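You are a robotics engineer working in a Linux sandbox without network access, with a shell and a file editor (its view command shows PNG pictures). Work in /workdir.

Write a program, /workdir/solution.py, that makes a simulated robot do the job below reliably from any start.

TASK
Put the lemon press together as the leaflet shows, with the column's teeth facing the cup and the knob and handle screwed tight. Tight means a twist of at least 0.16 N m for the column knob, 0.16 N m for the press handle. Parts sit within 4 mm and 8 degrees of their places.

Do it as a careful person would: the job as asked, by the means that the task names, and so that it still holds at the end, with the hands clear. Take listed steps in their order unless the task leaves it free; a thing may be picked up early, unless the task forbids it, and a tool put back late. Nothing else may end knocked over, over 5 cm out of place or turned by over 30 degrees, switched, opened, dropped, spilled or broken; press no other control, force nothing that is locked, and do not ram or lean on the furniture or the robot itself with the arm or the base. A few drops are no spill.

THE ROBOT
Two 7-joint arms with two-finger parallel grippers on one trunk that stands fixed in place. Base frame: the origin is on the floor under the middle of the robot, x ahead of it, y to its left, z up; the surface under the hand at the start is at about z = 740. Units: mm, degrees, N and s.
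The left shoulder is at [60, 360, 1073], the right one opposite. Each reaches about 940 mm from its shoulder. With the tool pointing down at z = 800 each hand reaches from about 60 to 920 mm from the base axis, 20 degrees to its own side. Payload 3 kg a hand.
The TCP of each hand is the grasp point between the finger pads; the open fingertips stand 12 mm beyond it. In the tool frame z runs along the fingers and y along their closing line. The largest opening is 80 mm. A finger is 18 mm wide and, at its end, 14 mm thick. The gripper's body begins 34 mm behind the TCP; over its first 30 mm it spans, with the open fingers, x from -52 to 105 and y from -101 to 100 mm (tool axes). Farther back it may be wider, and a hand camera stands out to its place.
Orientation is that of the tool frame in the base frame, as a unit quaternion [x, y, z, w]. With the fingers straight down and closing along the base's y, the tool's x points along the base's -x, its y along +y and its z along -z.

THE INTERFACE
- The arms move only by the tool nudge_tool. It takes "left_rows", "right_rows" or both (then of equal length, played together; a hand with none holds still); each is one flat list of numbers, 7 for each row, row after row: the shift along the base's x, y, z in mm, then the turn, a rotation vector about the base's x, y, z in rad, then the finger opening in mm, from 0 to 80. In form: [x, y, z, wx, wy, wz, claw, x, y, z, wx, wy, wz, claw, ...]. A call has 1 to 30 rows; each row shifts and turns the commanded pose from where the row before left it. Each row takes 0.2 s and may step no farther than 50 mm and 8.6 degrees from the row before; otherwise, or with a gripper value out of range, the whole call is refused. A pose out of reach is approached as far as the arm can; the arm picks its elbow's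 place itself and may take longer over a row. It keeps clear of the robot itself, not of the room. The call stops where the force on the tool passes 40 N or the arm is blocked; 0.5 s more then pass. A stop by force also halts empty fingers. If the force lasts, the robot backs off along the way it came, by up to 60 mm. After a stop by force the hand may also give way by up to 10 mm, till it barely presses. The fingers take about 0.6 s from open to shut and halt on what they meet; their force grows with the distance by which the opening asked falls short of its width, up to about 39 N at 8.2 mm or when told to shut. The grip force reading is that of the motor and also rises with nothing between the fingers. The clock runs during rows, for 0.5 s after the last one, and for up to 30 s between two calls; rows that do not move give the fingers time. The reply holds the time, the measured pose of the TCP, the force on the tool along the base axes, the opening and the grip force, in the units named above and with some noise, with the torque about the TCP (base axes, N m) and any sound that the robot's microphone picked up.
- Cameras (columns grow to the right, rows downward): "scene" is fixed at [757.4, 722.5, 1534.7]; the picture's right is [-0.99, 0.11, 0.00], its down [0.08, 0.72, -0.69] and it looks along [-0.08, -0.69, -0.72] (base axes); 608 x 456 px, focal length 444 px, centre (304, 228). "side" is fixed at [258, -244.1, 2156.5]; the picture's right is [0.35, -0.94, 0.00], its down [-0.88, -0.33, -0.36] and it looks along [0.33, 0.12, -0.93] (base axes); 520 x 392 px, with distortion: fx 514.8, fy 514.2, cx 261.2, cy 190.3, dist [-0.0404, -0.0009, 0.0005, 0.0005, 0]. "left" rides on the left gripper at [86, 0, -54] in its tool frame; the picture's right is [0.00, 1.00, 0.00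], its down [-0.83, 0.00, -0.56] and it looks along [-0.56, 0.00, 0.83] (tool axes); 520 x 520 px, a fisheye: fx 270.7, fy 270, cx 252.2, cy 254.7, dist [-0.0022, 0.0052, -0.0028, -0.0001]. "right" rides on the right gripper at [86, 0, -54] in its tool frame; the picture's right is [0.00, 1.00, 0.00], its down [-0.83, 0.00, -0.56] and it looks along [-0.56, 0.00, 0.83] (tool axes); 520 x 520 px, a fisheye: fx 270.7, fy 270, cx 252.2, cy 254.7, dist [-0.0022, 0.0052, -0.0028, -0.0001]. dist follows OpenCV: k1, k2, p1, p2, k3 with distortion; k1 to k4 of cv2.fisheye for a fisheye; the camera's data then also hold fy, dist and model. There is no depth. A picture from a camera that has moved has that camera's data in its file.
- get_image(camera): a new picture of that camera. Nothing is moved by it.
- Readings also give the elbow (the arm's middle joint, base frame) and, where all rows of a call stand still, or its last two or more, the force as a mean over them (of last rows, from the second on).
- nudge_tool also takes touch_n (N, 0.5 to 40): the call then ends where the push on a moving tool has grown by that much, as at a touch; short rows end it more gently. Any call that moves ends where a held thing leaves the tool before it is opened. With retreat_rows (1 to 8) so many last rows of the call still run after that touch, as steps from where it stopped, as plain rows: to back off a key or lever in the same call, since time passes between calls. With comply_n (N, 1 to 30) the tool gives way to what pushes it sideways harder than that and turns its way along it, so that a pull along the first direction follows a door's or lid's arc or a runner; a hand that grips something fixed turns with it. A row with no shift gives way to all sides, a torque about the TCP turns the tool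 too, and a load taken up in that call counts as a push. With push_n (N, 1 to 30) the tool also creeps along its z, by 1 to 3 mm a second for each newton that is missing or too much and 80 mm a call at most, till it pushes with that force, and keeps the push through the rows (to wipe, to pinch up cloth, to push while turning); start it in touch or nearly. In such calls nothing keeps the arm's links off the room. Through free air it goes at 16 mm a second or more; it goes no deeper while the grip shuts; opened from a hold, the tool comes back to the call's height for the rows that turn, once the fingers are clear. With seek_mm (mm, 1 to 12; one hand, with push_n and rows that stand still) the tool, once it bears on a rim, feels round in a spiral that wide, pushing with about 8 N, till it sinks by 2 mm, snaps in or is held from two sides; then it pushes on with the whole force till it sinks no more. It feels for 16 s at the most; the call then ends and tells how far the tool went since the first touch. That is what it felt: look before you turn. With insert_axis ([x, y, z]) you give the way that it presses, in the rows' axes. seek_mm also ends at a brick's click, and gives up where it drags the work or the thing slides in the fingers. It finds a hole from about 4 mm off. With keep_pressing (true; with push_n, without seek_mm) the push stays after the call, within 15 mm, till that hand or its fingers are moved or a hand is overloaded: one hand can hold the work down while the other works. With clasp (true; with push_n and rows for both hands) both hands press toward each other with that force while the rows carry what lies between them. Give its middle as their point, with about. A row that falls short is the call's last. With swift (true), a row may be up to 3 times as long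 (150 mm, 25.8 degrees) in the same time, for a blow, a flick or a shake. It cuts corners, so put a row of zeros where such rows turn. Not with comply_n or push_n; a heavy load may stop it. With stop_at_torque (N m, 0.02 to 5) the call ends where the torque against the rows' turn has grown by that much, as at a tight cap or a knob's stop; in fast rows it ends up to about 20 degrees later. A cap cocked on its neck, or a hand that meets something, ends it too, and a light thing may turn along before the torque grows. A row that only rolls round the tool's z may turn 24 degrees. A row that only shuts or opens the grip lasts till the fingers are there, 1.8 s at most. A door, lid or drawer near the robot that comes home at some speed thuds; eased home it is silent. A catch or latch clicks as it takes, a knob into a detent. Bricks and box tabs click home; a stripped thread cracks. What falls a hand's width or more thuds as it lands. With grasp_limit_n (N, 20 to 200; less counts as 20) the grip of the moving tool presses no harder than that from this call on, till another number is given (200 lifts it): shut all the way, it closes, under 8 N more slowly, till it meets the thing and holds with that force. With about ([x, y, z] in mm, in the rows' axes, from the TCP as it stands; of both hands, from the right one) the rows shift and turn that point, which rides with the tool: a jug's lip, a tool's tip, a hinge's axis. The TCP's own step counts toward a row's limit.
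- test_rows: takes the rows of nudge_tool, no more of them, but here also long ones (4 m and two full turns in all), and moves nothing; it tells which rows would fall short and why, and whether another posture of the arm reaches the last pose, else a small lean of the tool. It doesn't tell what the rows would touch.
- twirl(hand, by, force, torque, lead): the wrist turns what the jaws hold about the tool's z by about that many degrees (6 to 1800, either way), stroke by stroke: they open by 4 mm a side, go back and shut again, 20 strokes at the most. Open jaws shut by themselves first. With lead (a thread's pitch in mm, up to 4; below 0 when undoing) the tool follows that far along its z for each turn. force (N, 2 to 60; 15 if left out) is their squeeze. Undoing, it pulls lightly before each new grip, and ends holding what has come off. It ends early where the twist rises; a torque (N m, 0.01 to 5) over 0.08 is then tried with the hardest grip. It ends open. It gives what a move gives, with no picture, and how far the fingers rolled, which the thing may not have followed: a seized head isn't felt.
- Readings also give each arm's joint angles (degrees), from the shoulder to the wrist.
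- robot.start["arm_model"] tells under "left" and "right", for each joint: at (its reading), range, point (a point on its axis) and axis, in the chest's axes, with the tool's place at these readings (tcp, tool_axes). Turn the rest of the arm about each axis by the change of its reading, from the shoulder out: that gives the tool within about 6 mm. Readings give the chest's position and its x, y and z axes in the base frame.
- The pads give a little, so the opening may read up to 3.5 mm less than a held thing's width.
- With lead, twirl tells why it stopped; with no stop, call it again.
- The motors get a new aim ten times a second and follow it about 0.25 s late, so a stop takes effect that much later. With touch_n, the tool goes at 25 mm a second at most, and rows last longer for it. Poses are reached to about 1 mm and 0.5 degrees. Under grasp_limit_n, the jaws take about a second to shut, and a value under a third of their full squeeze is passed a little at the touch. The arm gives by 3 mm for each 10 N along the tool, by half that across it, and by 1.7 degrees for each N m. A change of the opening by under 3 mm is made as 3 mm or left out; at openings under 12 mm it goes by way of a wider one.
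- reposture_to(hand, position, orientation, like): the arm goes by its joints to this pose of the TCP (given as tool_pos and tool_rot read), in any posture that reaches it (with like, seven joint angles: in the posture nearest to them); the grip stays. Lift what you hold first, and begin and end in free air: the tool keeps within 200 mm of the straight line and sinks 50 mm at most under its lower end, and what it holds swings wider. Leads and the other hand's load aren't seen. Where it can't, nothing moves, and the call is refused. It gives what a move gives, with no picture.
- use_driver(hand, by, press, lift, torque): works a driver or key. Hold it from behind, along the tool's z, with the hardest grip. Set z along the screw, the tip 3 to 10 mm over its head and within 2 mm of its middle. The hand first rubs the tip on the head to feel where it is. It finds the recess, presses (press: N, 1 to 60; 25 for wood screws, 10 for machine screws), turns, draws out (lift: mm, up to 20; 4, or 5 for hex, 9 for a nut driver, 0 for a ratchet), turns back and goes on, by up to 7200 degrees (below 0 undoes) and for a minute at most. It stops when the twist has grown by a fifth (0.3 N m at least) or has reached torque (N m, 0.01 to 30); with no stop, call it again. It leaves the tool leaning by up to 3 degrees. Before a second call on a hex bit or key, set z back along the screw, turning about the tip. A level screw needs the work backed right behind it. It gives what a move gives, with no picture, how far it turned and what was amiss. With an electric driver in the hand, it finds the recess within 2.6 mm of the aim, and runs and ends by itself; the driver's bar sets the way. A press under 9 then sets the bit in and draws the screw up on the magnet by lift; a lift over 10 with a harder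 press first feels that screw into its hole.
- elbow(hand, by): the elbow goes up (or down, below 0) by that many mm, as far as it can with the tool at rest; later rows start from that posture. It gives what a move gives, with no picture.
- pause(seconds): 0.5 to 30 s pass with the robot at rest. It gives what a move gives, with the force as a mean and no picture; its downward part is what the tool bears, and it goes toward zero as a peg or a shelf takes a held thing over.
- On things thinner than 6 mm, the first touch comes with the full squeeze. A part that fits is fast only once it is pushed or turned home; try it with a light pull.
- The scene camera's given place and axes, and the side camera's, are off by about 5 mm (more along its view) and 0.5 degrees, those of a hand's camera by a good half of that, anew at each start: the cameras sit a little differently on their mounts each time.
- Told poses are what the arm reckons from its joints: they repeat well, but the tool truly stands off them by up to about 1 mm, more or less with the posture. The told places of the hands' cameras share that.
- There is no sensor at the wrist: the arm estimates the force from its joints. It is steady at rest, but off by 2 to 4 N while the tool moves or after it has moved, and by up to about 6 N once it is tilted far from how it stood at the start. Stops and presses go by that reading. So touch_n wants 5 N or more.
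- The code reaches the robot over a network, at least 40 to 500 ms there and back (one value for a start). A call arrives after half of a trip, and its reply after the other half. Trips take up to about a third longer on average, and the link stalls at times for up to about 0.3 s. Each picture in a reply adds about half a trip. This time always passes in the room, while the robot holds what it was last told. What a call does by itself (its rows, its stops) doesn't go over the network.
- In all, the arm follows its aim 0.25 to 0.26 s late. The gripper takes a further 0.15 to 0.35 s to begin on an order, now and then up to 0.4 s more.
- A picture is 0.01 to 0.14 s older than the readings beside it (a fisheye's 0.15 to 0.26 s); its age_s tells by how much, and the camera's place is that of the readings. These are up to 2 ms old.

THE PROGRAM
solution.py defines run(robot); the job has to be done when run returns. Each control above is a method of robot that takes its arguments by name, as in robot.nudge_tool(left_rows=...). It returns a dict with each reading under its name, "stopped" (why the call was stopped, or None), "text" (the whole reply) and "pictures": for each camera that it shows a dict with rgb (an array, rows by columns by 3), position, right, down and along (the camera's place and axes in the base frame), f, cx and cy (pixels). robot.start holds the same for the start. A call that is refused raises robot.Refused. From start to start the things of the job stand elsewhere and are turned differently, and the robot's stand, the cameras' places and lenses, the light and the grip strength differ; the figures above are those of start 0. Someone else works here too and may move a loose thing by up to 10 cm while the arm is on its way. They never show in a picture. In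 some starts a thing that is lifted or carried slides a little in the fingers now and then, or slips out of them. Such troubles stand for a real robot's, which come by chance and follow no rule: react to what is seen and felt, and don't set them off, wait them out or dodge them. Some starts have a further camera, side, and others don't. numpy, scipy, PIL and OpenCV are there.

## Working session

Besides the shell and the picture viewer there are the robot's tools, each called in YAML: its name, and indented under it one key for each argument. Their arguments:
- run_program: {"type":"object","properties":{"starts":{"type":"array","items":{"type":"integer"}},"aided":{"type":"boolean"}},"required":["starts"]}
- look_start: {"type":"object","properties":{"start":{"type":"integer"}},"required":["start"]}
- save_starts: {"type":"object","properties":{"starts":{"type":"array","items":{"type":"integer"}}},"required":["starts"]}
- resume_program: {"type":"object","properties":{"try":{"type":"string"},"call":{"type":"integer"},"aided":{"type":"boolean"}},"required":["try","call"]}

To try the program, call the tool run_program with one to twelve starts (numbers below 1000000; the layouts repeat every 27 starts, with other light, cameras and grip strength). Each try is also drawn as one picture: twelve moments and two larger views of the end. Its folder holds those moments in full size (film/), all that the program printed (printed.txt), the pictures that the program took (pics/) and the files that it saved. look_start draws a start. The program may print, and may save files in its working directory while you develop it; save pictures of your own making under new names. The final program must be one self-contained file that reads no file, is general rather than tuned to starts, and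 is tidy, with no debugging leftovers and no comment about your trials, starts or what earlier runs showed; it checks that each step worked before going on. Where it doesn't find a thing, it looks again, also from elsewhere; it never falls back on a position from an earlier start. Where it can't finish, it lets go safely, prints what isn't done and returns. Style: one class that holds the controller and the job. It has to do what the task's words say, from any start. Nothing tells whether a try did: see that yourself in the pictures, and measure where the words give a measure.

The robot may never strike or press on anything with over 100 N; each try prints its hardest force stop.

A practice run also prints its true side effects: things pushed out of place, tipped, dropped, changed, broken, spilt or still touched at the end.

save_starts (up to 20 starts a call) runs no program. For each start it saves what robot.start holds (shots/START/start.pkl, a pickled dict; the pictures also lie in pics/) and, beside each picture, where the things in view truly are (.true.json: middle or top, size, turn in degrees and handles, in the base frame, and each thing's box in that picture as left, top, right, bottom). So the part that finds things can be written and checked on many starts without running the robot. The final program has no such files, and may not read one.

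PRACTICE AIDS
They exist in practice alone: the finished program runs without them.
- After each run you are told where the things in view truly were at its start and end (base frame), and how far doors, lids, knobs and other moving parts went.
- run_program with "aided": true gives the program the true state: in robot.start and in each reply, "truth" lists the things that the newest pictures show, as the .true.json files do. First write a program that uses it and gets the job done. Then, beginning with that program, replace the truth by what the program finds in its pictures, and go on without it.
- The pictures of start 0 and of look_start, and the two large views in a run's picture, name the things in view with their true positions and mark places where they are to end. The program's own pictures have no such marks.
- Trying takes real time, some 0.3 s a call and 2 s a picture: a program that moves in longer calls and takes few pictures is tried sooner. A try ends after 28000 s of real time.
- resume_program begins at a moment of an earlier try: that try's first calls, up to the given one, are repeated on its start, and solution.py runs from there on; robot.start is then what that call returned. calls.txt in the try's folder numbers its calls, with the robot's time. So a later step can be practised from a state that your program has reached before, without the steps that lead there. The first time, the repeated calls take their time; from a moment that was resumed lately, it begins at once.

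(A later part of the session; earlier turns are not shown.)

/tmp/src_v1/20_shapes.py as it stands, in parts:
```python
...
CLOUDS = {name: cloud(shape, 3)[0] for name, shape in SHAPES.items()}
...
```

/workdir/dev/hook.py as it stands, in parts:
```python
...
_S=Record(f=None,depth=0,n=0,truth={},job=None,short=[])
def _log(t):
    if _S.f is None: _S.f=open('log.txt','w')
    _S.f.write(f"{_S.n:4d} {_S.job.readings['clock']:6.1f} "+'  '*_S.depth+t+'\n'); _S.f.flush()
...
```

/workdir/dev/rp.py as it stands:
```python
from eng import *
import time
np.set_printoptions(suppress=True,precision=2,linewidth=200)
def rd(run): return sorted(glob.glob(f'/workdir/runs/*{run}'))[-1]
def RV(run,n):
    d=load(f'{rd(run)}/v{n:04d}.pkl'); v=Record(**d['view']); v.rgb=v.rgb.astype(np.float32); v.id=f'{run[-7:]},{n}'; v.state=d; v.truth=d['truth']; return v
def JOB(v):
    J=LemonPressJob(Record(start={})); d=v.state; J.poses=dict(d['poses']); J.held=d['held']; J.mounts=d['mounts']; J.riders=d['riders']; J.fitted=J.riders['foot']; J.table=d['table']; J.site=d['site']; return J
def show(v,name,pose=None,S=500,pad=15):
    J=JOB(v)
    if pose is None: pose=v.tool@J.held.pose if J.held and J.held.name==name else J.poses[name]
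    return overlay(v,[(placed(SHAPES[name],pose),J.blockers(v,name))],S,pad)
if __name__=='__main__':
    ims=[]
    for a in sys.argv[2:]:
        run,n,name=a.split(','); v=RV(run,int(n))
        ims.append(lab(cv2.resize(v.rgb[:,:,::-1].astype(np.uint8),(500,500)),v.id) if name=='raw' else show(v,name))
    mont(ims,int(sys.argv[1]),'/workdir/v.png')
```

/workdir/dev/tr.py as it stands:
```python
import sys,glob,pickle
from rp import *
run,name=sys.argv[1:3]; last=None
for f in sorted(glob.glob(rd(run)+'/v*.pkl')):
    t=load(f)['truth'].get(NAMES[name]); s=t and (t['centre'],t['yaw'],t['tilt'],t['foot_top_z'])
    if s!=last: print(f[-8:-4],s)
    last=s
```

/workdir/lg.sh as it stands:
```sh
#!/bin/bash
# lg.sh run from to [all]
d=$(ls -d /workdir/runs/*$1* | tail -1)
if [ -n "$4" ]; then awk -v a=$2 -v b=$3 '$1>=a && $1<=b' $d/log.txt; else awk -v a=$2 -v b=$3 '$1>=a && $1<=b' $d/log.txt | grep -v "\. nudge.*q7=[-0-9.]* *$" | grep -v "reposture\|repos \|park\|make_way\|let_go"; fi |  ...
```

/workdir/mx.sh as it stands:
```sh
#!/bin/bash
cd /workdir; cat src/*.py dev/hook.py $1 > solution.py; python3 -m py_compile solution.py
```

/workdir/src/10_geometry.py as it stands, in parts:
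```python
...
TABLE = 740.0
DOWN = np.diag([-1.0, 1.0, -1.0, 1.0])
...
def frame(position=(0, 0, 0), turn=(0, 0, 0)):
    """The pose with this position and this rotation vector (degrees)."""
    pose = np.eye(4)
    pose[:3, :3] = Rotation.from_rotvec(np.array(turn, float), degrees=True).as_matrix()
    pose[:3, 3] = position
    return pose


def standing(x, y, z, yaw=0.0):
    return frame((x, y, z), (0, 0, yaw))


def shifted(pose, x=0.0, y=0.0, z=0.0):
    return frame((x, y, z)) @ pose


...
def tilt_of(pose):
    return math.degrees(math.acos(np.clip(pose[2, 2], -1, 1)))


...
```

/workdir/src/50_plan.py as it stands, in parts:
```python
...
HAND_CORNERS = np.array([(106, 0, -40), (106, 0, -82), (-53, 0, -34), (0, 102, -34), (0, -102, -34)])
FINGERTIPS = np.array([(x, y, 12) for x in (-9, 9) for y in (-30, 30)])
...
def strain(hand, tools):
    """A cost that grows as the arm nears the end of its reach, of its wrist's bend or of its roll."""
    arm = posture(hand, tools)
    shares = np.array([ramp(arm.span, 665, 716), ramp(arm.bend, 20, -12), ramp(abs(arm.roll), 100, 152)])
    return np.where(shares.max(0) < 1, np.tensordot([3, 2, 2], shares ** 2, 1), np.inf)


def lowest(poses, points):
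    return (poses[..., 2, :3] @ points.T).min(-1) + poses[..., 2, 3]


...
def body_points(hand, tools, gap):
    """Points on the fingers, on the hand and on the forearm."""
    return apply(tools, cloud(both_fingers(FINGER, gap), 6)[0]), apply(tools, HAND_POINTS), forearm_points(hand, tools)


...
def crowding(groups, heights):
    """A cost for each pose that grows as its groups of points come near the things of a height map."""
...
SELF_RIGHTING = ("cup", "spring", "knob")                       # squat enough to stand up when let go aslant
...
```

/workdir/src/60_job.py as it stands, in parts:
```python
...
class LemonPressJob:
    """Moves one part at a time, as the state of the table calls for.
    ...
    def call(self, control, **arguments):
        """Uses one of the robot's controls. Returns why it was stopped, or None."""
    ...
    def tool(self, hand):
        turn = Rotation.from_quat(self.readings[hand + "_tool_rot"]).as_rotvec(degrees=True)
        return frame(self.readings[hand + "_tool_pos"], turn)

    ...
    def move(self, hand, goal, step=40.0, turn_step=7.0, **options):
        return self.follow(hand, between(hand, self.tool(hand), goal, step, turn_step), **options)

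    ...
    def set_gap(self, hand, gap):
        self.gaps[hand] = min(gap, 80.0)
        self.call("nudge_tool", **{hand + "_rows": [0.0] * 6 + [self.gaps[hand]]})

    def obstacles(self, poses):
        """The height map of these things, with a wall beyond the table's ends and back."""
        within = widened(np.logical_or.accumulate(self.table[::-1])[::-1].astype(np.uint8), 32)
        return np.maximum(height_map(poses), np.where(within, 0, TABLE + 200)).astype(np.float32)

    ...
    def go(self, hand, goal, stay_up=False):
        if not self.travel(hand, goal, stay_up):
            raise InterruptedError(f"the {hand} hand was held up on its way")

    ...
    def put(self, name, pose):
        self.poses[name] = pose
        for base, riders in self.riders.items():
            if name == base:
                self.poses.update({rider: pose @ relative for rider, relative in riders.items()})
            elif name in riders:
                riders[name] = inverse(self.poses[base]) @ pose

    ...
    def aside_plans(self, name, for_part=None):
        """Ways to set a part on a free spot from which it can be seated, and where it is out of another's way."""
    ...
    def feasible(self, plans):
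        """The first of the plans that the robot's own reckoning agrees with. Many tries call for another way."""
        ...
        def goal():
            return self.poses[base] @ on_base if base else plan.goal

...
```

```bash
cd /workdir; cat > dev/x4.py <<'E'

# ===== recovery drill: tip a part over on a free spot
_LAY=set()
_SETS=[('cup','handle'),('column','knob'),('spring','handle'),('column','spring'),('cup','knob'),('funnel','column'),('handle','column')]
def PREP(J):
    r=np.random.default_rng(int(abs(sum(J.robot.start['left_tool_pos'])*10+J.robot.start['pictures']['left']['rgb'].sum())))
    _LAY.update(_SETS[r.integers(len(_SETS))]); print('lay',_LAY)
_lift=LemonPressJob.lift
def _lf(self,plan):
    _lift(self,plan); name,hand=plan.name,plan.hand
    if name in _LAY:
        _LAY.discard(name); p=self.feasible(self.aside_plans(name)); put=p.goal@p.hold; opts=[]
        for yaw in range(0,360,30):
            for s in (-1,1):
                t=standing(*put[:3,3],yaw)@DOWN@frame(turn=(0,s*(58 if name in SELF_RIGHTING else 30),0))
                if tilt_of(t@self.held.pose)<(55 if name in SELF_RIGHTING else 25): continue
                t=shifted(t,z=TABLE+4-min(lowest(t@self.held.pose,CLOUDS[name]),lowest(t,HAND_CORNERS),lowest(t,FINGERTIPS)))
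                opts.append((strain(hand,t)+crowding(body_points(hand,t[None],60),self.obstacles(self.poses))[0]+np.random.default_rng(yaw+_S.n).uniform(0,1),len(opts),t))
        if not opts: return
        self.go(hand,min(opts)[2]); self.held=None; self.set_gap(hand,80); self.call('pause',seconds=1); self.move(hand,shifted(self.tool(hand),z=80))
        _log(f'DRILL {name}'); _S.short.append(f'LAY {name}@{_S.n}')
        raise InterruptedError(f'the {name} slipped (drill)')
LemonPressJob.lift=_lf
E
./mx.sh dev/x4.py
```

```text
(no output)
```

run_program:
  starts: [52,53,54,55,56,57,58,59]
  aided: true

```text
start 52: the program ran to its end; ended at 1840 s after 993 calls; force stops 0; side effects: none; picture: runs/040_start52/film.png
truly, at the start (base frame, mm): press foot middle [756.0, 7.0, 776.0], turned -62.0 degrees; juice cup middle [575.0, 376.0, 766.0], turned -2.0 degrees; toothed column middle [778.0, 240.0, 847.0], turned -12.0 degrees; ring arm middle [619.0, 222.0, 753.0], turned 130.0 degrees; juice funnel middle [717.0, -430.0, 764.0], turned 32.0 degrees; strainer cone middle [780.0, -243.0, 758.0], turned -175.0 degrees; return spring middle [837.0, 361.0, 758.0], turned 80.0 degrees; press head middle [653.0, -200.0, 763.0], turned -106.0 degrees; column knob middle [817.0, -319.0, 750.0], turned 23.0 degrees; press handle middle [763.0, 167.0, 833.0], turned -102.0 degrees; drying block middle [771.0, 206.0, 764.0], turned -102.0 degrees
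truly, at the end (base frame, mm): press foot middle [663.0, 26.0, 776.0], turned -20.0 degrees; juice cup middle [655.0, 2.0, 778.0], turned -36.0 degrees; toothed column middle [679.0, 68.0, 853.0], turned -21.0 degrees; ring arm middle [661.0, 23.0, 848.0], turned -21.0 degrees; juice funnel middle [663.0, -1.0, 837.0], turned -21.0 degrees; strainer cone middle [652.0, 2.0, 868.0], turned -166.0 degrees; return spring middle [679.0, 68.0, 880.0], turned 127.0 degrees; press head middle [671.0, 25.0, 920.0], turned -22.0 degrees; column knob middle [679.0, 68.0, 952.0], turned 137.0 degrees; press handle middle [716.0, 51.0, 991.0], turned 73.0 degrees
lay {'handle', 'column'}
Looking again: the column slipped (drill).
Looking again: the foot is not where it was.
Looking again: the column is not where it was put.
Looking again: the column stands otherwise than was thought.
Looking again: the column slipped out of the fingers.
Looking again: the handle slipped (drill).
The press is put together.
calls 993 wall 2931s aside:foot | LAY column@118 | !!@118 | !!@175 | aside:column | !!@194 | !!@224 | !!@261 | LAY handle@788 | !!@788 | aside:handle

start 53: the program ran to its end; ended at 3448 s after 1526 calls; force stops 5, the hardest at 40 N; side effects: none; picture: runs/040_start53/film.png
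truly, at the start (base frame, mm): press foot middle [745.0, 80.0, 776.0], turned -90.0 degrees; juice cup middle [685.0, 423.0, 766.0], turned 171.0 degrees; toothed column middle [843.0, 365.0, 847.0], turned -13.0 degrees; ring arm middle [648.0, 280.0, 753.0], turned 131.0 degrees; juice funnel middle [775.0, -360.0, 764.0], turned 47.0 degrees; strainer cone middle [809.0, -55.0, 758.0], turned 121.0 degrees; return spring middle [903.0, 193.0, 758.0], turned 26.0 degrees; press head middle [662.0, -156.0, 763.0], turned 179.0 degrees; column knob middle [651.0, -354.0, 750.0], turned -136.0 degrees; press handle middle [826.0, 292.0, 833.0], turned -103.0 degrees; press leaflet middle [977.0, -171.0, 873.0], turned -90.0 degrees
truly, at the end (base frame, mm): press foot middle [642.0, 104.0, 776.0], turned -161.0 degrees; juice cup middle [634.0, 127.0, 778.0], turned 145.0 degrees; toothed column middle [657.0, 62.0, 853.0], turned -161.0 degrees; ring arm middle [641.0, 108.0, 848.0], turned -161.0 degrees; juice funnel middle [623.0, 125.0, 836.0], turned -161.0 degrees; strainer cone middle [634.0, 130.0, 867.0], turned 111.0 degrees; return spring middle [657.0, 63.0, 880.0], turned 21.0 degrees; press head middle [635.0, 100.0, 920.0], turned -162.0 degrees; column knob middle [657.0, 62.0, 952.0], turned 78.0 degrees; press handle middle [617.0, 51.0, 991.0], turned -112.0 degrees
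lay {'handle', 'column'}
Looking again: the column slipped out of the fingers.
Looking again: the column slipped out of the fingers.
Looking again: the column slipped out of the fingers.
Looking again: the column stands otherwise than was thought.
Looking again: the handle slipped (drill).
Looking again: the spring slipped out of the fingers.
Looking again: the head slipped out of the fingers.
Looking again: the handle slipped out of the fingers.
Looking again: the head slipped out of the fingers.
The press is put together.
calls 1526 wall 4078s aside:foot | STOP@39:the force on the tool pass | STOP@41:the force on the tool pass | STOP@44:the force on the tool pass | STOP@50:the force on the tool pass | STOP@55:the force on the tool pass | !!@126 | aside:column | !!@169 | aside:column | !!@242 | !!@274 | aside:handle | LAY handle@550 | !!@550 | !!@591 | !!@673 | aside:handle | !!@961 | aside:knob | aside:head | !!@1110

start 54: the program ran to its end; ended at 1755 s after 898 calls; force stops 0; side effects: none; picture: runs/040_start54/film.png
truly, at the start (base frame, mm): press foot middle [658.0, -35.0, 776.0], turned 79.0 degrees; juice cup middle [717.0, 247.0, 766.0], turned 120.0 degrees; toothed column middle [921.0, 132.0, 847.0], turned -25.0 degrees; ring arm middle [665.0, 130.0, 753.0], turned 74.0 degrees; juice funnel middle [686.0, -394.0, 764.0], turned -154.0 degrees; strainer cone middle [815.0, -142.0, 758.0], turned 98.0 degrees; return spring middle [756.0, 394.0, 758.0], turned 61.0 degrees; press head middle [686.0, -234.0, 763.0], turned 161.0 degrees; column knob middle [788.0, 52.0, 750.0], turned 87.0 degrees; press handle middle [889.0, 64.0, 833.0], turned -115.0 degrees
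truly, at the end (base frame, mm): press foot middle [661.0, -88.0, 776.0], turned -60.0 degrees; juice cup middle [640.0, -101.0, 778.0], turned 89.0 degrees; toothed column middle [700.0, -66.0, 853.0], turned -62.0 degrees; ring arm middle [657.0, -89.0, 848.0], turned -62.0 degrees; juice funnel middle [644.0, -109.0, 837.0], turned -61.0 degrees; strainer cone middle [638.0, -100.0, 868.0], turned 113.0 degrees; return spring middle [701.0, -67.0, 880.0], turned -89.0 degrees; press head middle [667.0, -94.0, 921.0], turned -63.0 degrees; column knob middle [700.0, -66.0, 952.0], turned 100.0 degrees; press handle middle [718.0, -104.0, 991.0], turned -168.0 degrees
lay {'spring', 'column'}
Looking again: the column slipped (drill).
Looking again: the column does not go down.
Looking again: the spring slipped (drill).
The press is put together.
calls 898 wall 2696s aside:foot | LAY column@107 | !!@107 | !!@202 | aside:column | LAY spring@423 | !!@423 | aside:handle

start 55: the program ran to its end; ended at 1698 s after 670 calls; force stops 2, the hardest at 40 N; side effects: none; picture: runs/040_start55/film.png
truly, at the start (base frame, mm): press foot middle [770.0, 86.0, 776.0], turned -86.0 degrees; juice cup middle [716.0, 432.0, 766.0], turned 133.0 degrees; toothed column middle [840.0, 392.0, 847.0], turned -3.0 degrees; ring arm middle [659.0, 297.0, 753.0], turned -132.0 degrees; juice funnel middle [666.0, -376.0, 764.0], turned 150.0 degrees; strainer cone middle [720.0, -202.0, 758.0], turned -55.0 degrees; return spring middle [788.0, 228.0, 758.0], turned 22.0 degrees; press head middle [675.0, -59.0, 763.0], turned 72.0 degrees; column knob middle [568.0, -217.0, 750.0], turned -101.0 degrees; press handle middle [836.0, 317.0, 833.0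], turned -93.0 degrees
truly, at the end (base frame, mm): press foot middle [659.0, 81.0, 776.0], turned -80.0 degrees; juice cup middle [634.0, 77.0, 778.0], turned -67.0 degrees; toothed column middle [703.0, 89.0, 853.0], turned -80.0 degrees; ring arm middle [654.0, 80.0, 848.0], turned -80.0 degrees; juice funnel middle [637.0, 66.0, 836.0], turned -79.0 degrees; strainer cone middle [634.0, 77.0, 867.0], turned -30.0 degrees; return spring middle [702.0, 88.0, 880.0], turned 28.0 degrees; press head middle [675.0, -59.0, 763.0], turned 71.0 degrees; column knob middle [568.0, -217.0, 750.0], turned -101.0 degrees; press handle middle [836.0, 317.0, 833.0], turned -93.0 degrees
lay {'cup', 'handle'}
Looking again: the cup slipped (drill).
Looking again: the fingers missed the head.
Looking again: the fingers missed the head.
Looking again: the fingers missed the head.
Looking again: the fingers missed the head.
Looking again: the fingers missed the head.
Looking again: the fingers missed the head.
Looking again: the fingers missed the head.
Looking again: the fingers missed the head.
Looking again: the fingers missed the head.
Stopped: there is no way to fit the head. Not fitted: head, knob, handle.
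calls 670 wall 3478s aside:foot | STOP@38:the force on the tool pass | STOP@43:the force on the tool pass | LAY cup@80 | !!@80 | !!@334 | !!@374 | !!@413 | !!@452 | !!@490 | !!@528 | !!@565 | !!@603 | !!@641

start 56: the program ran to its end; ended at 908 s after 478 calls; force stops 0; side effects: none; picture: runs/040_start56/film.png
truly, at the start (base frame, mm): press foot middle [696.0, 22.0, 776.0], turned 17.0 degrees; juice cup middle [720.0, 401.0, 766.0], turned 66.0 degrees; toothed column middle [782.0, 268.0, 847.0], turned 10.0 degrees; ring arm middle [631.0, 222.0, 753.0], turned 118.0 degrees; juice funnel middle [723.0, -384.0, 764.0], turned -80.0 degrees; strainer cone middle [773.0, -224.0, 758.0], turned -63.0 degrees; return spring middle [839.0, 93.0, 758.0], turned 30.0 degrees; press head middle [641.0, -209.0, 763.0], turned -97.0 degrees; column knob middle [652.0, -113.0, 750.0], turned -173.0 degrees; press handle middle [795.0, 194.0, 833.0], turned -80.0 degrees; drying block middle [788.0, 234.0, 764.0], turned -80.0 degrees; press leaflet middle [973.0, -350.0, 873.0], turned -88.0 degrees
truly, at the end (base frame, mm): press foot middle [663.0, 69.0, 776.0], turned -20.0 degrees; juice cup middle [654.0, 45.0, 778.0], turned 15.0 degrees; toothed column middle [678.0, 110.0, 853.0], turned -20.0 degrees; ring arm middle [661.0, 64.0, 848.0], turned -20.0 degrees; juice funnel middle [666.0, 40.0, 836.0], turned -19.0 degrees; strainer cone middle [655.0, 43.0, 867.0], turned -68.0 degrees; return spring middle [677.0, 109.0, 880.0], turned 36.0 degrees; press head middle [672.0, 66.0, 920.0], turned -20.0 degrees; column knob middle [629.0, -98.0, 750.0], turned 49.0 degrees; press handle middle [795.0, 194.0, 833.0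], turned -80.0 degrees
lay {'column', 'knob'}
Looking again: the fingers missed the cup.
Looking again: the column slipped (drill).
Looking again: the knob slipped (drill).
Stopped: there is no way to fit the knob. Not fitted: knob, handle.
calls 478 wall 1971s aside:spring | aside:foot | !!@90 | LAY column@174 | !!@174 | LAY knob@450 | !!@450

start 57: the program ran to its end; ended at 1626 s after 705 calls; force stops 0; side effects: none; picture: runs/040_start57/film.png
truly, at the start (base frame, mm): press foot middle [709.0, 59.0, 776.0], turned -106.0 degrees; juice cup middle [658.0, 459.0, 766.0], turned 132.0 degrees; toothed column middle [802.0, 340.0, 847.0], turned 22.0 degrees; ring arm middle [623.0, 293.0, 753.0], turned 25.0 degrees; juice funnel middle [719.0, -317.0, 764.0], turned -50.0 degrees; strainer cone middle [779.0, -137.0, 758.0], turned -138.0 degrees; return spring middle [826.0, 180.0, 758.0], turned -72.0 degrees; press head middle [656.0, -149.0, 763.0], turned 168.0 degrees; column knob middle [613.0, -265.0, 750.0], turned 5.0 degrees; press handle middle [830.0, 271.0, 833.0], turned -68.0 degrees; drying block middle [815.0, 308.0, 764.0], turned -68.0 degrees; press leaflet middle [966.0, -229.0, 873.0], turned -89.0 degrees
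truly, at the end (base frame, mm): press foot middle [665.0, 20.0, 776.0], turned -84.0 degrees; juice cup middle [640.0, 17.0, 778.0], turned 93.0 degrees; toothed column middle [709.0, 25.0, 853.0], turned -85.0 degrees; ring arm middle [660.0, 21.0, 848.0], turned -85.0 degrees; juice funnel middle [640.0, 8.0, 836.0], turned -84.0 degrees; strainer cone middle [638.0, 19.0, 867.0], turned -118.0 degrees; return spring middle [709.0, 26.0, 880.0], turned -12.0 degrees; press head middle [667.0, 12.0, 920.0], turned -85.0 degrees; column knob middle [709.0, 25.0, 952.0], turned 25.0 degrees; press handle middle [843.0, 254.0, 834.0], turned -66.0 degrees
lay {'column', 'spring'}
Looking again: the foot slipped out of the fingers.
Looking again: the column slipped (drill).
Looking again: the spring slipped (drill).
Looking again: the handle is not where it was.
Stopped: the cameras did not find the handle. Not fitted: handle.
calls 705 wall 2766s aside:foot | !!@36 | LAY column@112 | !!@112 | LAY spring@313 | !!@313 | !!@625 | !!@705

start 58: the program ran to its end; ended at 648 s after 284 calls; force stops 0; side effects: none; picture: runs/040_start58/film.png
truly, at the start (base frame, mm): press foot middle [690.0, 76.0, 776.0], turned -27.0 degrees; juice cup middle [701.0, 474.0, 766.0], turned 77.0 degrees; toothed column middle [772.0, 346.0, 847.0], turned -12.0 degrees; ring arm middle [626.0, 312.0, 753.0], turned 92.0 degrees; juice funnel middle [678.0, -299.0, 764.0], turned 152.0 degrees; strainer cone middle [883.0, 117.0, 758.0], turned -36.0 degrees; return spring middle [866.0, 346.0, 758.0], turned 80.0 degrees; press head middle [745.0, -109.0, 763.0], turned 109.0 degrees; column knob middle [610.0, -147.0, 750.0], turned -120.0 degrees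; press handle middle [756.0, 273.0, 833.0], turned -102.0 degrees; press leaflet middle [948.0, -263.0, 873.0], turned -89.0 degrees
truly, at the end (base frame, mm): press foot middle [656.0, 29.0, 776.0], turned -100.0 degrees; juice cup middle [632.0, 33.0, 778.0], turned 36.0 degrees; toothed column middle [700.0, 21.0, 853.0], turned -100.0 degrees; ring arm middle [652.0, 29.0, 848.0], turned -100.0 degrees; juice funnel middle [580.0, -310.0, 759.0], turned -158.0 degrees; strainer cone middle [883.0, 117.0, 758.0], turned -36.0 degrees; return spring middle [866.0, 346.0, 758.0], turned 80.0 degrees; press head middle [745.0, -109.0, 763.0], turned 109.0 degrees; column knob middle [610.0, -147.0, 750.0], turned -120.0 degrees; press handle middle [756.0, 273.0, 833.0], turned -102.0 degrees
lay {'funnel', 'column'}
Looking again: the column slipped (drill).
Looking again: the funnel slipped (drill).
Stopped: there is no way to fit the funnel. Not fitted: funnel, strainer, spring, head, knob, handle.
calls 284 wall 1597s aside:foot | LAY column@101 | !!@101 | LAY funnel@256 | !!@256

start 59: the program ran to its end; ended at 4330 s after 1875 calls; force stops 1, the hardest at 40 N; side effects: none; picture: runs/040_start59/film.png
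truly, at the start (base frame, mm): press foot middle [715.0, -33.0, 776.0], turned -93.0 degrees; juice cup middle [716.0, 322.0, 766.0], turned 99.0 degrees; toothed column middle [882.0, 268.0, 847.0], turned 5.0 degrees; ring arm middle [673.0, 141.0, 753.0], turned -19.0 degrees; juice funnel middle [646.0, -416.0, 764.0], turned 24.0 degrees; strainer cone middle [808.0, -194.0, 758.0], turned 78.0 degrees; return spring middle [642.0, 315.0, 758.0], turned -139.0 degrees; press head middle [681.0, -275.0, 763.0], turned 99.0 degrees; column knob middle [828.0, -305.0, 750.0], turned -112.0 degrees; press handle middle [889.0, 193.0, 833.0], turned -85.0 degrees; press leaflet middle [974.0, -253.0, 873.0], turned -90.0 degrees
truly, at the end (base frame, mm): press foot middle [653.0, -13.0, 776.0], turned 100.0 degrees; juice cup middle [678.0, -9.0, 778.0], turned 78.0 degrees; toothed column middle [609.0, -21.0, 853.0], turned 99.0 degrees; ring arm middle [657.0, -13.0, 848.0], turned 99.0 degrees; juice funnel middle [675.0, 2.0, 837.0], turned 99.0 degrees; strainer cone middle [678.0, -10.0, 868.0], turned -149.0 degrees; return spring middle [610.0, -21.0, 880.0], turned -93.0 degrees; press head middle [650.0, -5.0, 920.0], turned 98.0 degrees; column knob middle [609.0, -21.0, 952.0], turned 99.0 degrees; press handle middle [605.0, 21.0, 991.0], turned -107.0 degrees
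lay {'spring', 'handle'}
Looking again: the arm is not where it was.
Looking again: the spring slipped (drill).
Looking again: the handle slipped (drill).
Looking again: the fingers missed the strainer.
The press is put together.
calls 1875 wall 4564s aside:foot | STOP@37:the force on the tool pass | !!@131 | LAY spring@296 | !!@296 | aside:handle | LAY handle@623 | !!@623 | aside:handle | aside:handle | aside:knob | aside:head | aside:handle | aside:knob | aside:head | !!@1452
```

```bash
cd /workdir; ./lg.sh 040_start55 320 335 all | grep -v "fit m\|feasible\|hindr" | cut -c1-190 | tail -22; echo; ./lg.sh 040_start57 620 660 | grep -v "fit m\|feasible\|hindr" | grep -i "handle\|block\|!!" | cut -c1-190
```

```text
 324 657.8 locate spring [v314 v316 v318 v320 v322] [1.50 1.50 2 2] 16 = 0.72 (702.4,88.1,862.7 y-4.2 t1.2) ERR(0.1,-0.1,1.9 y-32) truetilt 2 z862.0
 324 657.8 > take_stock [v314 v316 v318 v320 v322]
 324 657.8 find_on_press funnel [v314 v316 v318 v320 v322] = m0.70 s0.46(634.4,77.0,810.7 y-78.7 t1.2) cpu4
 324 657.8 find_on_press strainer [v314 v316 v318 v320 v322] = m0.75 s0.66(634.9,77.2,850.3 y-78.7 t1.6) cpu43
 324 657.8 < take_stock = None cup column arm funnel strainer spring cpu47
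 324 657.8 < carry_out = None cpu49
 325 657.8 next_plan = <head right cost 4.5 goal(702.1,88.6,896.9 y-79.2 t0.5) hold(0.0,-30.0,37.0 y90.0 t24.0)> 
 325 657.8 > carry_out <head right cost 4.5 goal(702.1,88.6,896.9 y-79.2 t0.5) hold(0.0,-30.0,37.0 y90.0 t24.0)>
 325 657.8 > grasp <head right cost 4.5 goal(702.1,88.6,896.9 y-79.2 t0.5) hold(0.0,-30.0,37.0 y90.0 t24.0)>
 326 694.5 . nudge r (659.7,-64.7,830.7 y160.9 t23.8) g40.1/0 F[-1.0, 1.5, -0.1] T[-0.02, 0.26, -0.12] q7=-146.1 
 327 694.5 > watch v327
 327 694.5 < watch = None 
 328 694.5 locate head [v328] [4 0.30 0.30 3] 20 = 0.72 (631.2,-54.6,740.3 y71.5 t0.2) ERR(-0.5,-0.5,0.2 y-1) truetilt 0 z740.0
 329 697.5 . nudge r (660.0,-63.5,807.1 y161.3 t24.0) g40.1/0 F[0.7, 2.1, 0.1] T[-0.04, 0.12, 0.18] q7=-146.9 
 330 698.7 . nudge r (659.6,-64.5,807.3 y161.9 t24.0) g40.1/0 F[0.7, 2.6, -0.1] T[-0.13, 0.22, 0.15] q7=-147.3 
 331 700.9 . nudge r (659.2,-64.0,777.6 y161.4 t23.5) g40.1/0 F[-0.4, 1.3, -0.3] T[-0.07, 0.33, 0.11] q7=-147.2 {'touch_n': 8} 
 332 702.2 . nudge r (659.1,-64.0,777.5 y161.4 t23.5) g37.8/31 F[-0.3, 1.1, 0.4] T[-0.03, 0.36, 0.11] q7=-147.2 
 333 704.0 . nudge r (659.1,-64.0,777.5 y161.4 t23.5) g40.1/0 F[-0.2, 1.3, -0.2] T[-0.08, 0.32, 0.11] q7=-147.2 
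 334 706.4 . nudge r (659.3,-64.0,832.1 y161.4 t23.5) g40.1/0 F[-0.1, -0.3, -1.3] T[0.13, 0.08, -0.01] q7=-146.0 
 334 706.4 !! the fingers missed the head
 334 706.4 > park right
 335 708.6 . nudge r (659.3,-63.9,1061.7 y161.4 t23.5) g40.1/0 F[-1.3, 1.1, -1.2] T[0.05, 0.07, -0.04] q7=-140.1 

 622 1350.9 next_plan = <handle left cost 1.4 goal(711.1,-16.2,939.6 y-84.4 t2.3) hold(0.0,0.0,100.0 y90.0 t0.0)> 
 622 1350.9 > carry_out <handle left cost 1.4 goal(711.1,-16.2,939.6 y-84.4 t2.3) hold(0.0,0.0,100.0 y90.0 t0.0)>
 622 1350.9 > grasp <handle left cost 1.4 goal(711.1,-16.2,939.6 y-84.4 t2.3) hold(0.0,0.0,100.0 y90.0 t0.0)>
 625 1385.6 locate handle [v625] [4 0.30 0.30 3] 20 = 0.22 (831.1,274.0,776.3 y-67.9 t0.0) ERR(-11.9,20.0,2.3 y-2) truetilt 12 z774.0
 625 1385.6 !! the handle is not where it was
 653 1451.4 locate block [v633 v631 v629 v647] [2 0.30 0.01 2] 6 = 0.64 (815.5,311.5,740.2 y-67.8 t0.0) ERR(-4.5,12.5,0.2 y0) truetilt 0 z740.0
 653 1451.4 find_in_block handle [v629 v631 v633 v635 v639 v641 v643 v645] = m0.26 s0.68(830.9,275.5,776.0 y-67.8 t0.4) 
 653 1451.4 find_on_press handle [v647 v649 v635 v651] = m0.27 s0.31(711.3,-15.8,934.1 y-84.5 t2.6) 
 653 1451.4 search handle [arr arr] [v629 v631 v633 v635 v639 v641 v643 v645] = None cpu43
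```

```bash
cd /workdir/dev; python3 tr.py 040_start57 handle; python3 tr.py 040_start57 block; python3 rp.py 3 040_start55,328,head 040_start55,328,raw 040_start57,625,block 040_start57,625,raw 040_start57,633,block 040_start57,624,raw; cd ..; ./lg.sh 040_start57 616 626 all | grep "nudge\|repos\|watch\|fit" | cut -c1-170; grep -n "head" runs/040_start55/log.txt | grep next_plan | cut -c1-150
```

```text
0004 ([830.0, 271.0, 833.0], -68.0, 0, [776.0, 891.0])
0116 ([843.0, 254.0, 834.0], -66.0, 12, [775.0, 894.0])
0149 ([843.0, 254.0, 834.0], -66.0, 12, [774.0, 894.0])
0004 ([815.0, 308.0, 764.0], -68.0, 0, [740.0, 788.0])
0116 ([820.0, 299.0, 764.0], -68.0, 0, [740.0, 788.0])
 616 1342.4 . nudge r (575.8,-35.6,936.1 y32.4 t0.2) g79.9/0 F[-0.3, 0.8, 0.0] T[0.07, -0.06, 0.11] q7=-2.8 
 618 1345.9 . nudge r (688.3,-81.0,935.3 y102.2 t0.3) g79.9/0 F[0.6, 1.5, 0.8] T[-0.03, -0.04, -0.02] q7=-78.0 
 620 1348.0 . nudge r (687.8,-81.3,1030.9 y102.0 t0.3) g79.9/0 F[0.3, -0.8, 0.4] T[0.18, -0.08, -0.03] q7=-77.8 
 621 1350.9 . repos r (419.7,-340.3,1090.0 y0.0 t0.1) g79.9/0 F[-0.1, 1.1, 0.1] T[-0.05, -0.16, 0.0] q7=2.8 {'position': [420.0, -340.0, 1090.0], 'like': [9.0, 4.2, 5.4, 
 621 1350.9 fit m0.70 s0.51 d[0.3 0.5 1.5] r[-0.1 0. -0. ]
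 623 1385.6 . nudge l (831.6,274.5,931.4 y22.0 t0.1) g47.0/0 F[1.4, 0.3, 0.4] T[0.07, 0.19, -0.05] q7=29.7 
 624 1385.6 > watch v624
 624 1385.6 fit m0.68 s0.94 d[-1. 1. 0.1] r[0. 0. 0.]
 624 1385.6 < watch = None 
 625 1385.6 fit m0.22 s0.75 d[0.8 1.5 0. ] r[-0. -0. 0.]
 626 1388.8 . nudge l (829.0,275.2,1083.3 y22.0 t0.1) g47.0/0 F[1.5, 0.4, 0.0] T[0.06, 0.21, -0.12] q7=28.9 
572: 325  657.8 next_plan  = <head right cost 4.5 goal(702.1,88.6,896.9 y-79.2 t0.5) hold(0.0,-30.0,37.0 y90.0 t24.0)> 
634: 363  768.9 next_plan  = <head right cost 4.5 goal(702.0,88.7,896.9 y-79.1 t0.5) hold(0.0,-30.0,37.0 y90.0 t24.0)> 
698: 403  883.2 next_plan  = <head right cost 4.5 goal(702.1,88.2,896.9 y-79.0 t0.5) hold(-0.0,-30.0,37.0 y90.0 t24.0)> 
761: 442  994.5 next_plan  = <head left cost 8.3 goal(702.2,88.1,896.8 y-79.2 t0.5) hold(0.0,-30.0,37.0 y90.0 t12.0)> 
824: 481 1108.8 next_plan  = <head right cost 4.5 goal(702.2,88.0,896.8 y-79.2 t0.5) hold(0.0,-30.0,37.0 y90.0 t24.0)> 
886: 519 1219.5 next_plan  = <head right cost 4.5 goal(702.1,88.2,896.6 y-79.2 t0.5) hold(0.0,-30.0,37.0 y90.0 t24.0)> 
948: 557 1332.7 next_plan  = <head right cost 4.5 goal(701.7,88.0,896.7 y-79.2 t0.5) hold(0.0,-30.0,37.0 y90.0 t24.0)> 
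1009: 594 1445.9 next_plan  = <head right cost 4.5 goal(702.3,88.3,896.6 y-79.1 t0.5) hold(-0.0,-30.0,37.0 y90.0 t24.0)> 
1071: 632 1559.5 next_plan  = <head right cost 4.5 goal(701.9,88.2,896.6 y-79.3 t0.5) hold(0.0,-30.0,37.0 y90.0 t24.0)> 
1133: 670 1667.9 next_plan  = <head right cost 4.5 goal(702.2,88.2,896.5 y-79.1 t0.5) hold(0.0,-30.0,37.0 y90.0 t24.0)> 
```

View /workdir/v.png

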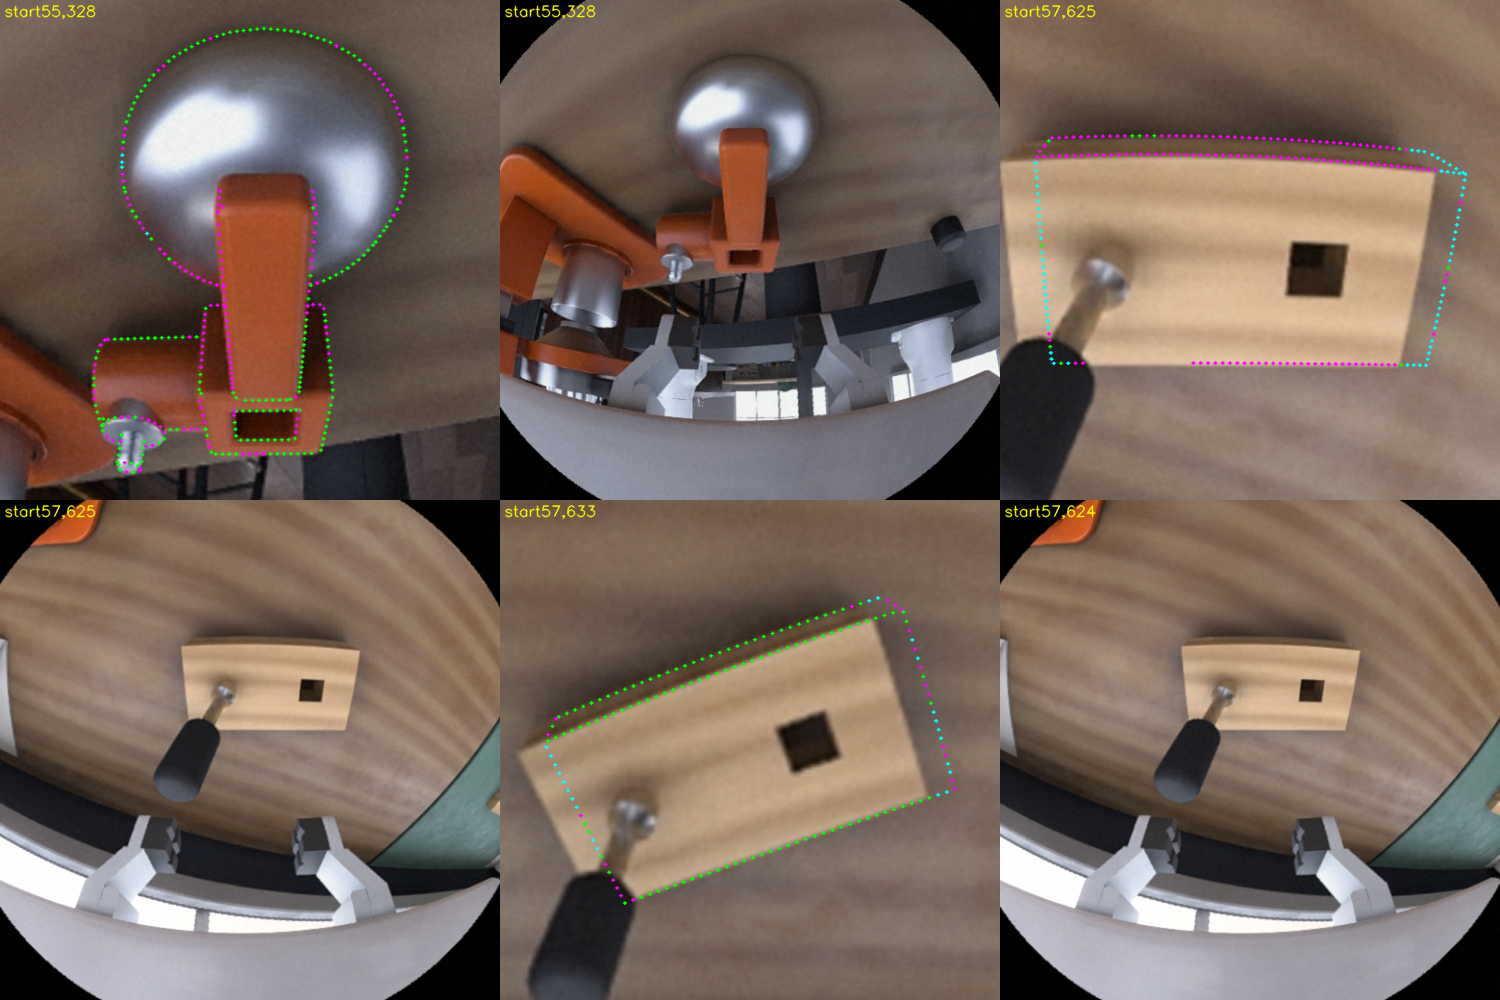

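```bash
cd /workdir; f(){ grep -E "next_plan|!!|DRILL|JOLT|< take_stock|search (strainer|knob|funnel|handle|column)|find_on_press strainer" runs/$1/log.txt | awk -v a=$2 -v b=$3 '$1>=a && $1<=b' | sed 's/  */ /g; s/\[arr arr\] \[[^]]*\]//; s/\[v[^]]*\]//' | cut -c1-170; }; echo 56; f 040_start56 450 480; echo 58; f 040_start58 256 290; echo 59; f 040_start59 600 1900
```

```text
56
 450 853.5 DRILL knob
 450 853.5 !! the knob slipped (drill)
 478 908.5 search knob  = None (629.1,-98.4,759.4 y123.9 t179.1) ERR(0.1,-0.6,-0.7 y75) truetilt 180 z740.0 cpu14
 478 908.5 find_on_press strainer  = m0.72 s0.38(655.1,43.5,849.9 y-19.0 t2.1) cpu28
 478 908.5 < take_stock = None cup column arm spring head funnel strainer cpu32
 478 908.5 next_plan = None cpu6
58
 256 581.8 DRILL funnel
 256 581.8 !! the funnel slipped (drill)
 284 648.0 search funnel  = None (603.9,-309.1,747.7 y-105.6 t44.5) ERR(4.4,-7.6,42.5 y52) truetilt 46 z696.0 cpu104
 284 648.0 < take_stock = None cup column arm
 284 648.0 next_plan = None cpu4
59
 604 1217.8 find_on_press strainer  = m0.63 s0.21(681.0,-8.6,851.1 y99.4 t2.4) cpu26
 604 1217.8 < take_stock = None cup column arm spring head funnel strainer knob cpu29
 605 1217.8 next_plan = <handle left cost 2.6 goal(730.0,250.0,740.0 y-90.0 t0.0) hold(-0.0,0.0,100.0 y75.0 t24.0)> cpu5
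 623 1282.9 DRILL handle
 623 1282.9 !! the handle slipped (drill)
 651 1341.9 search handle  = None (809.2,296.5,752.5 y-150.8 t89.9) ERR(0.1,0.3,3.8 y90) truetilt 90 z736.0 cpu14
 651 1341.9 find_on_press strainer  = m0.67 s0.27(680.9,-8.8,851.1 y99.6 t2.0) cpu28
 651 1341.9 < take_stock = None cup column arm spring head knob funnel strainer cpu31
 652 1341.9 next_plan = <handle left cost 3.6 goal(730.0,300.0,740.0 y-30.0 t0.0) hold(-2.4,-0.0,80.0 y180.0 t84.0)> cpu8
 683 1420.6 next_plan = <handle left cost 0.1 goal(604.1,19.9,939.5 y-50.2 t1.8) hold(0.0,0.0,100.0 y45.0 t0.0)> 
 829 1681.7 find_on_press strainer  = m0.67 s0.43(676.0,-4.3,859.2 y99.2 t7.3) cpu31
 829 1681.7 < take_stock = None cup column arm spring head knob funnel handle cpu35
 830 1681.7 next_plan = <handle left cost 0.8 goal(630.0,150.0,740.0 y-30.0 t0.0) hold(0.0,0.0,100.0 y60.0 t0.0)> cpu6
 863 1904.9 next_plan = <knob right cost 2.3 goal(630.0,-175.0,740.0 y120.0 t0.0) hold(0.0,-0.0,16.0 y-75.0 t0.0)> cpu6
 896 2142.9 next_plan = <head right cost 2.9 goal(705.0,-250.0,740.0 y45.0 t0.0) hold(0.0,-30.0,37.0 y-90.0 t0.0)> 
 923 2184.7 next_plan = <strainer left cost 4.1 goal(679.0,-8.9,849.4 y99.2 t1.7) hold(-0.0,-0.0,24.0 y135.0 t12.0)> 
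 962 2242.1 < take_stock = None cup column arm spring funnel strainer cpu5
 963 2242.1 next_plan = <head right cost 0.8 goal(609.6,-20.4,896.8 y100.2 t0.6) hold(0.0,-30.0,37.0 y-90.0 t0.0)> 
1000 2305.8 find_on_press strainer  = m0.68 s0.21(679.1,-8.2,850.8 y99.2 t2.6) cpu26
1000 2305.8 < take_stock = None cup column arm spring funnel strainer head cpu29
1001 2305.8 next_plan = <knob right cost 0.7 goal(610.1,-20.6,949.4 y129.9 t0.6) hold(-0.0,-0.0,16.0 y15.0 t0.0)> 
1197 2695.3 find_on_press strainer  = m0.71 s0.23(680.5,-9.1,851.0 y99.0 t2.3) cpu18
1197 2695.3 < take_stock = None cup column arm spring head funnel strainer knob cpu22
1198 2695.3 next_plan = <handle left cost 0.4 goal(603.9,19.8,939.1 y54.8 t2.0) hold(0.0,0.0,100.0 y-30.0 t0.0)> 
1345 2976.3 find_on_press strainer  = m0.65 s0.44(675.3,-3.9,860.8 y123.0 t4.2) cpu18
1345 2976.3 < take_stock = None cup column arm spring head knob funnel handle cpu21
1346 2976.3 next_plan = <handle left cost 0.9 goal(630.0,150.0,740.0 y30.0 t0.0) hold(-0.0,0.0,100.0 y-90.0 t0.0)> cpu3
1378 3179.2 next_plan = <knob right cost 2.3 goal(630.0,-175.0,740.0 y90.0 t0.0) hold(0.0,0.0,16.0 y-75.0 t0.0)> cpu4
1412 3414.4 next_plan = <head right cost 3.3 goal(655.0,-300.0,740.0 y45.0 t0.0) hold(-0.0,-30.0,37.0 y90.0 t0.0)> 
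1443 3465.7 next_plan = <strainer left cost 4.1 goal(678.3,-7.9,850.0 y129.0 t1.3) hold(-0.0,0.0,24.0 y105.0 t12.0)> 
1452 3485.4 !! the fingers missed the strainer
1480 3549.1 find_on_press strainer  = m0.72 s0.43(678.3,-10.2,851.1 y99.3 t2.4) cpu25
1480 3549.1 search strainer  = None (678.3,-10.3,851.1 y99.3 t2.4) ERR(1.0,-0.1,2.6 y-113) truetilt 2 z847.0 cpu32
1480 3549.1 < take_stock = None cup column arm spring funnel strainer cpu4
1481 3549.1 next_plan = <head right cost 0.8 goal(609.7,-20.9,897.4 y100.3 t0.7) hold(0.0,-30.0,37.0 y-90.0 t0.0)> 
1518 3636.0 find_on_press strainer  = m0.71 s0.21(678.3,-10.0,850.7 y99.7 t2.1) cpu32
1518 3636.0 < take_stock = None cup column arm spring funnel strainer head cpu38
1519 3636.0 next_plan = <knob right cost 1.1 goal(609.8,-21.0,950.5 y-154.9 t0.7) hold(-0.0,0.0,16.0 y-45.0 t0.0)> 
1723 4035.5 find_on_press strainer  = m0.66 s0.22(678.6,-10.4,851.1 y99.3 t2.0) cpu36
1723 4035.5 < take_stock = None cup column arm spring head funnel strainer knob cpu41
1724 4035.5 next_plan = <handle left cost 0.5 goal(603.9,19.6,939.2 y159.7 t2.1) hold(0.0,0.0,100.0 y-165.0 t0.0)> 
1875 4329.6 find_on_press strainer  = m0.63 s0.33(678.0,-9.6,851.7 y99.4 t1.4) cpu29
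1875 4329.6 < take_stock = None cup column arm spring head knob funnel strainer handle cpu34
```

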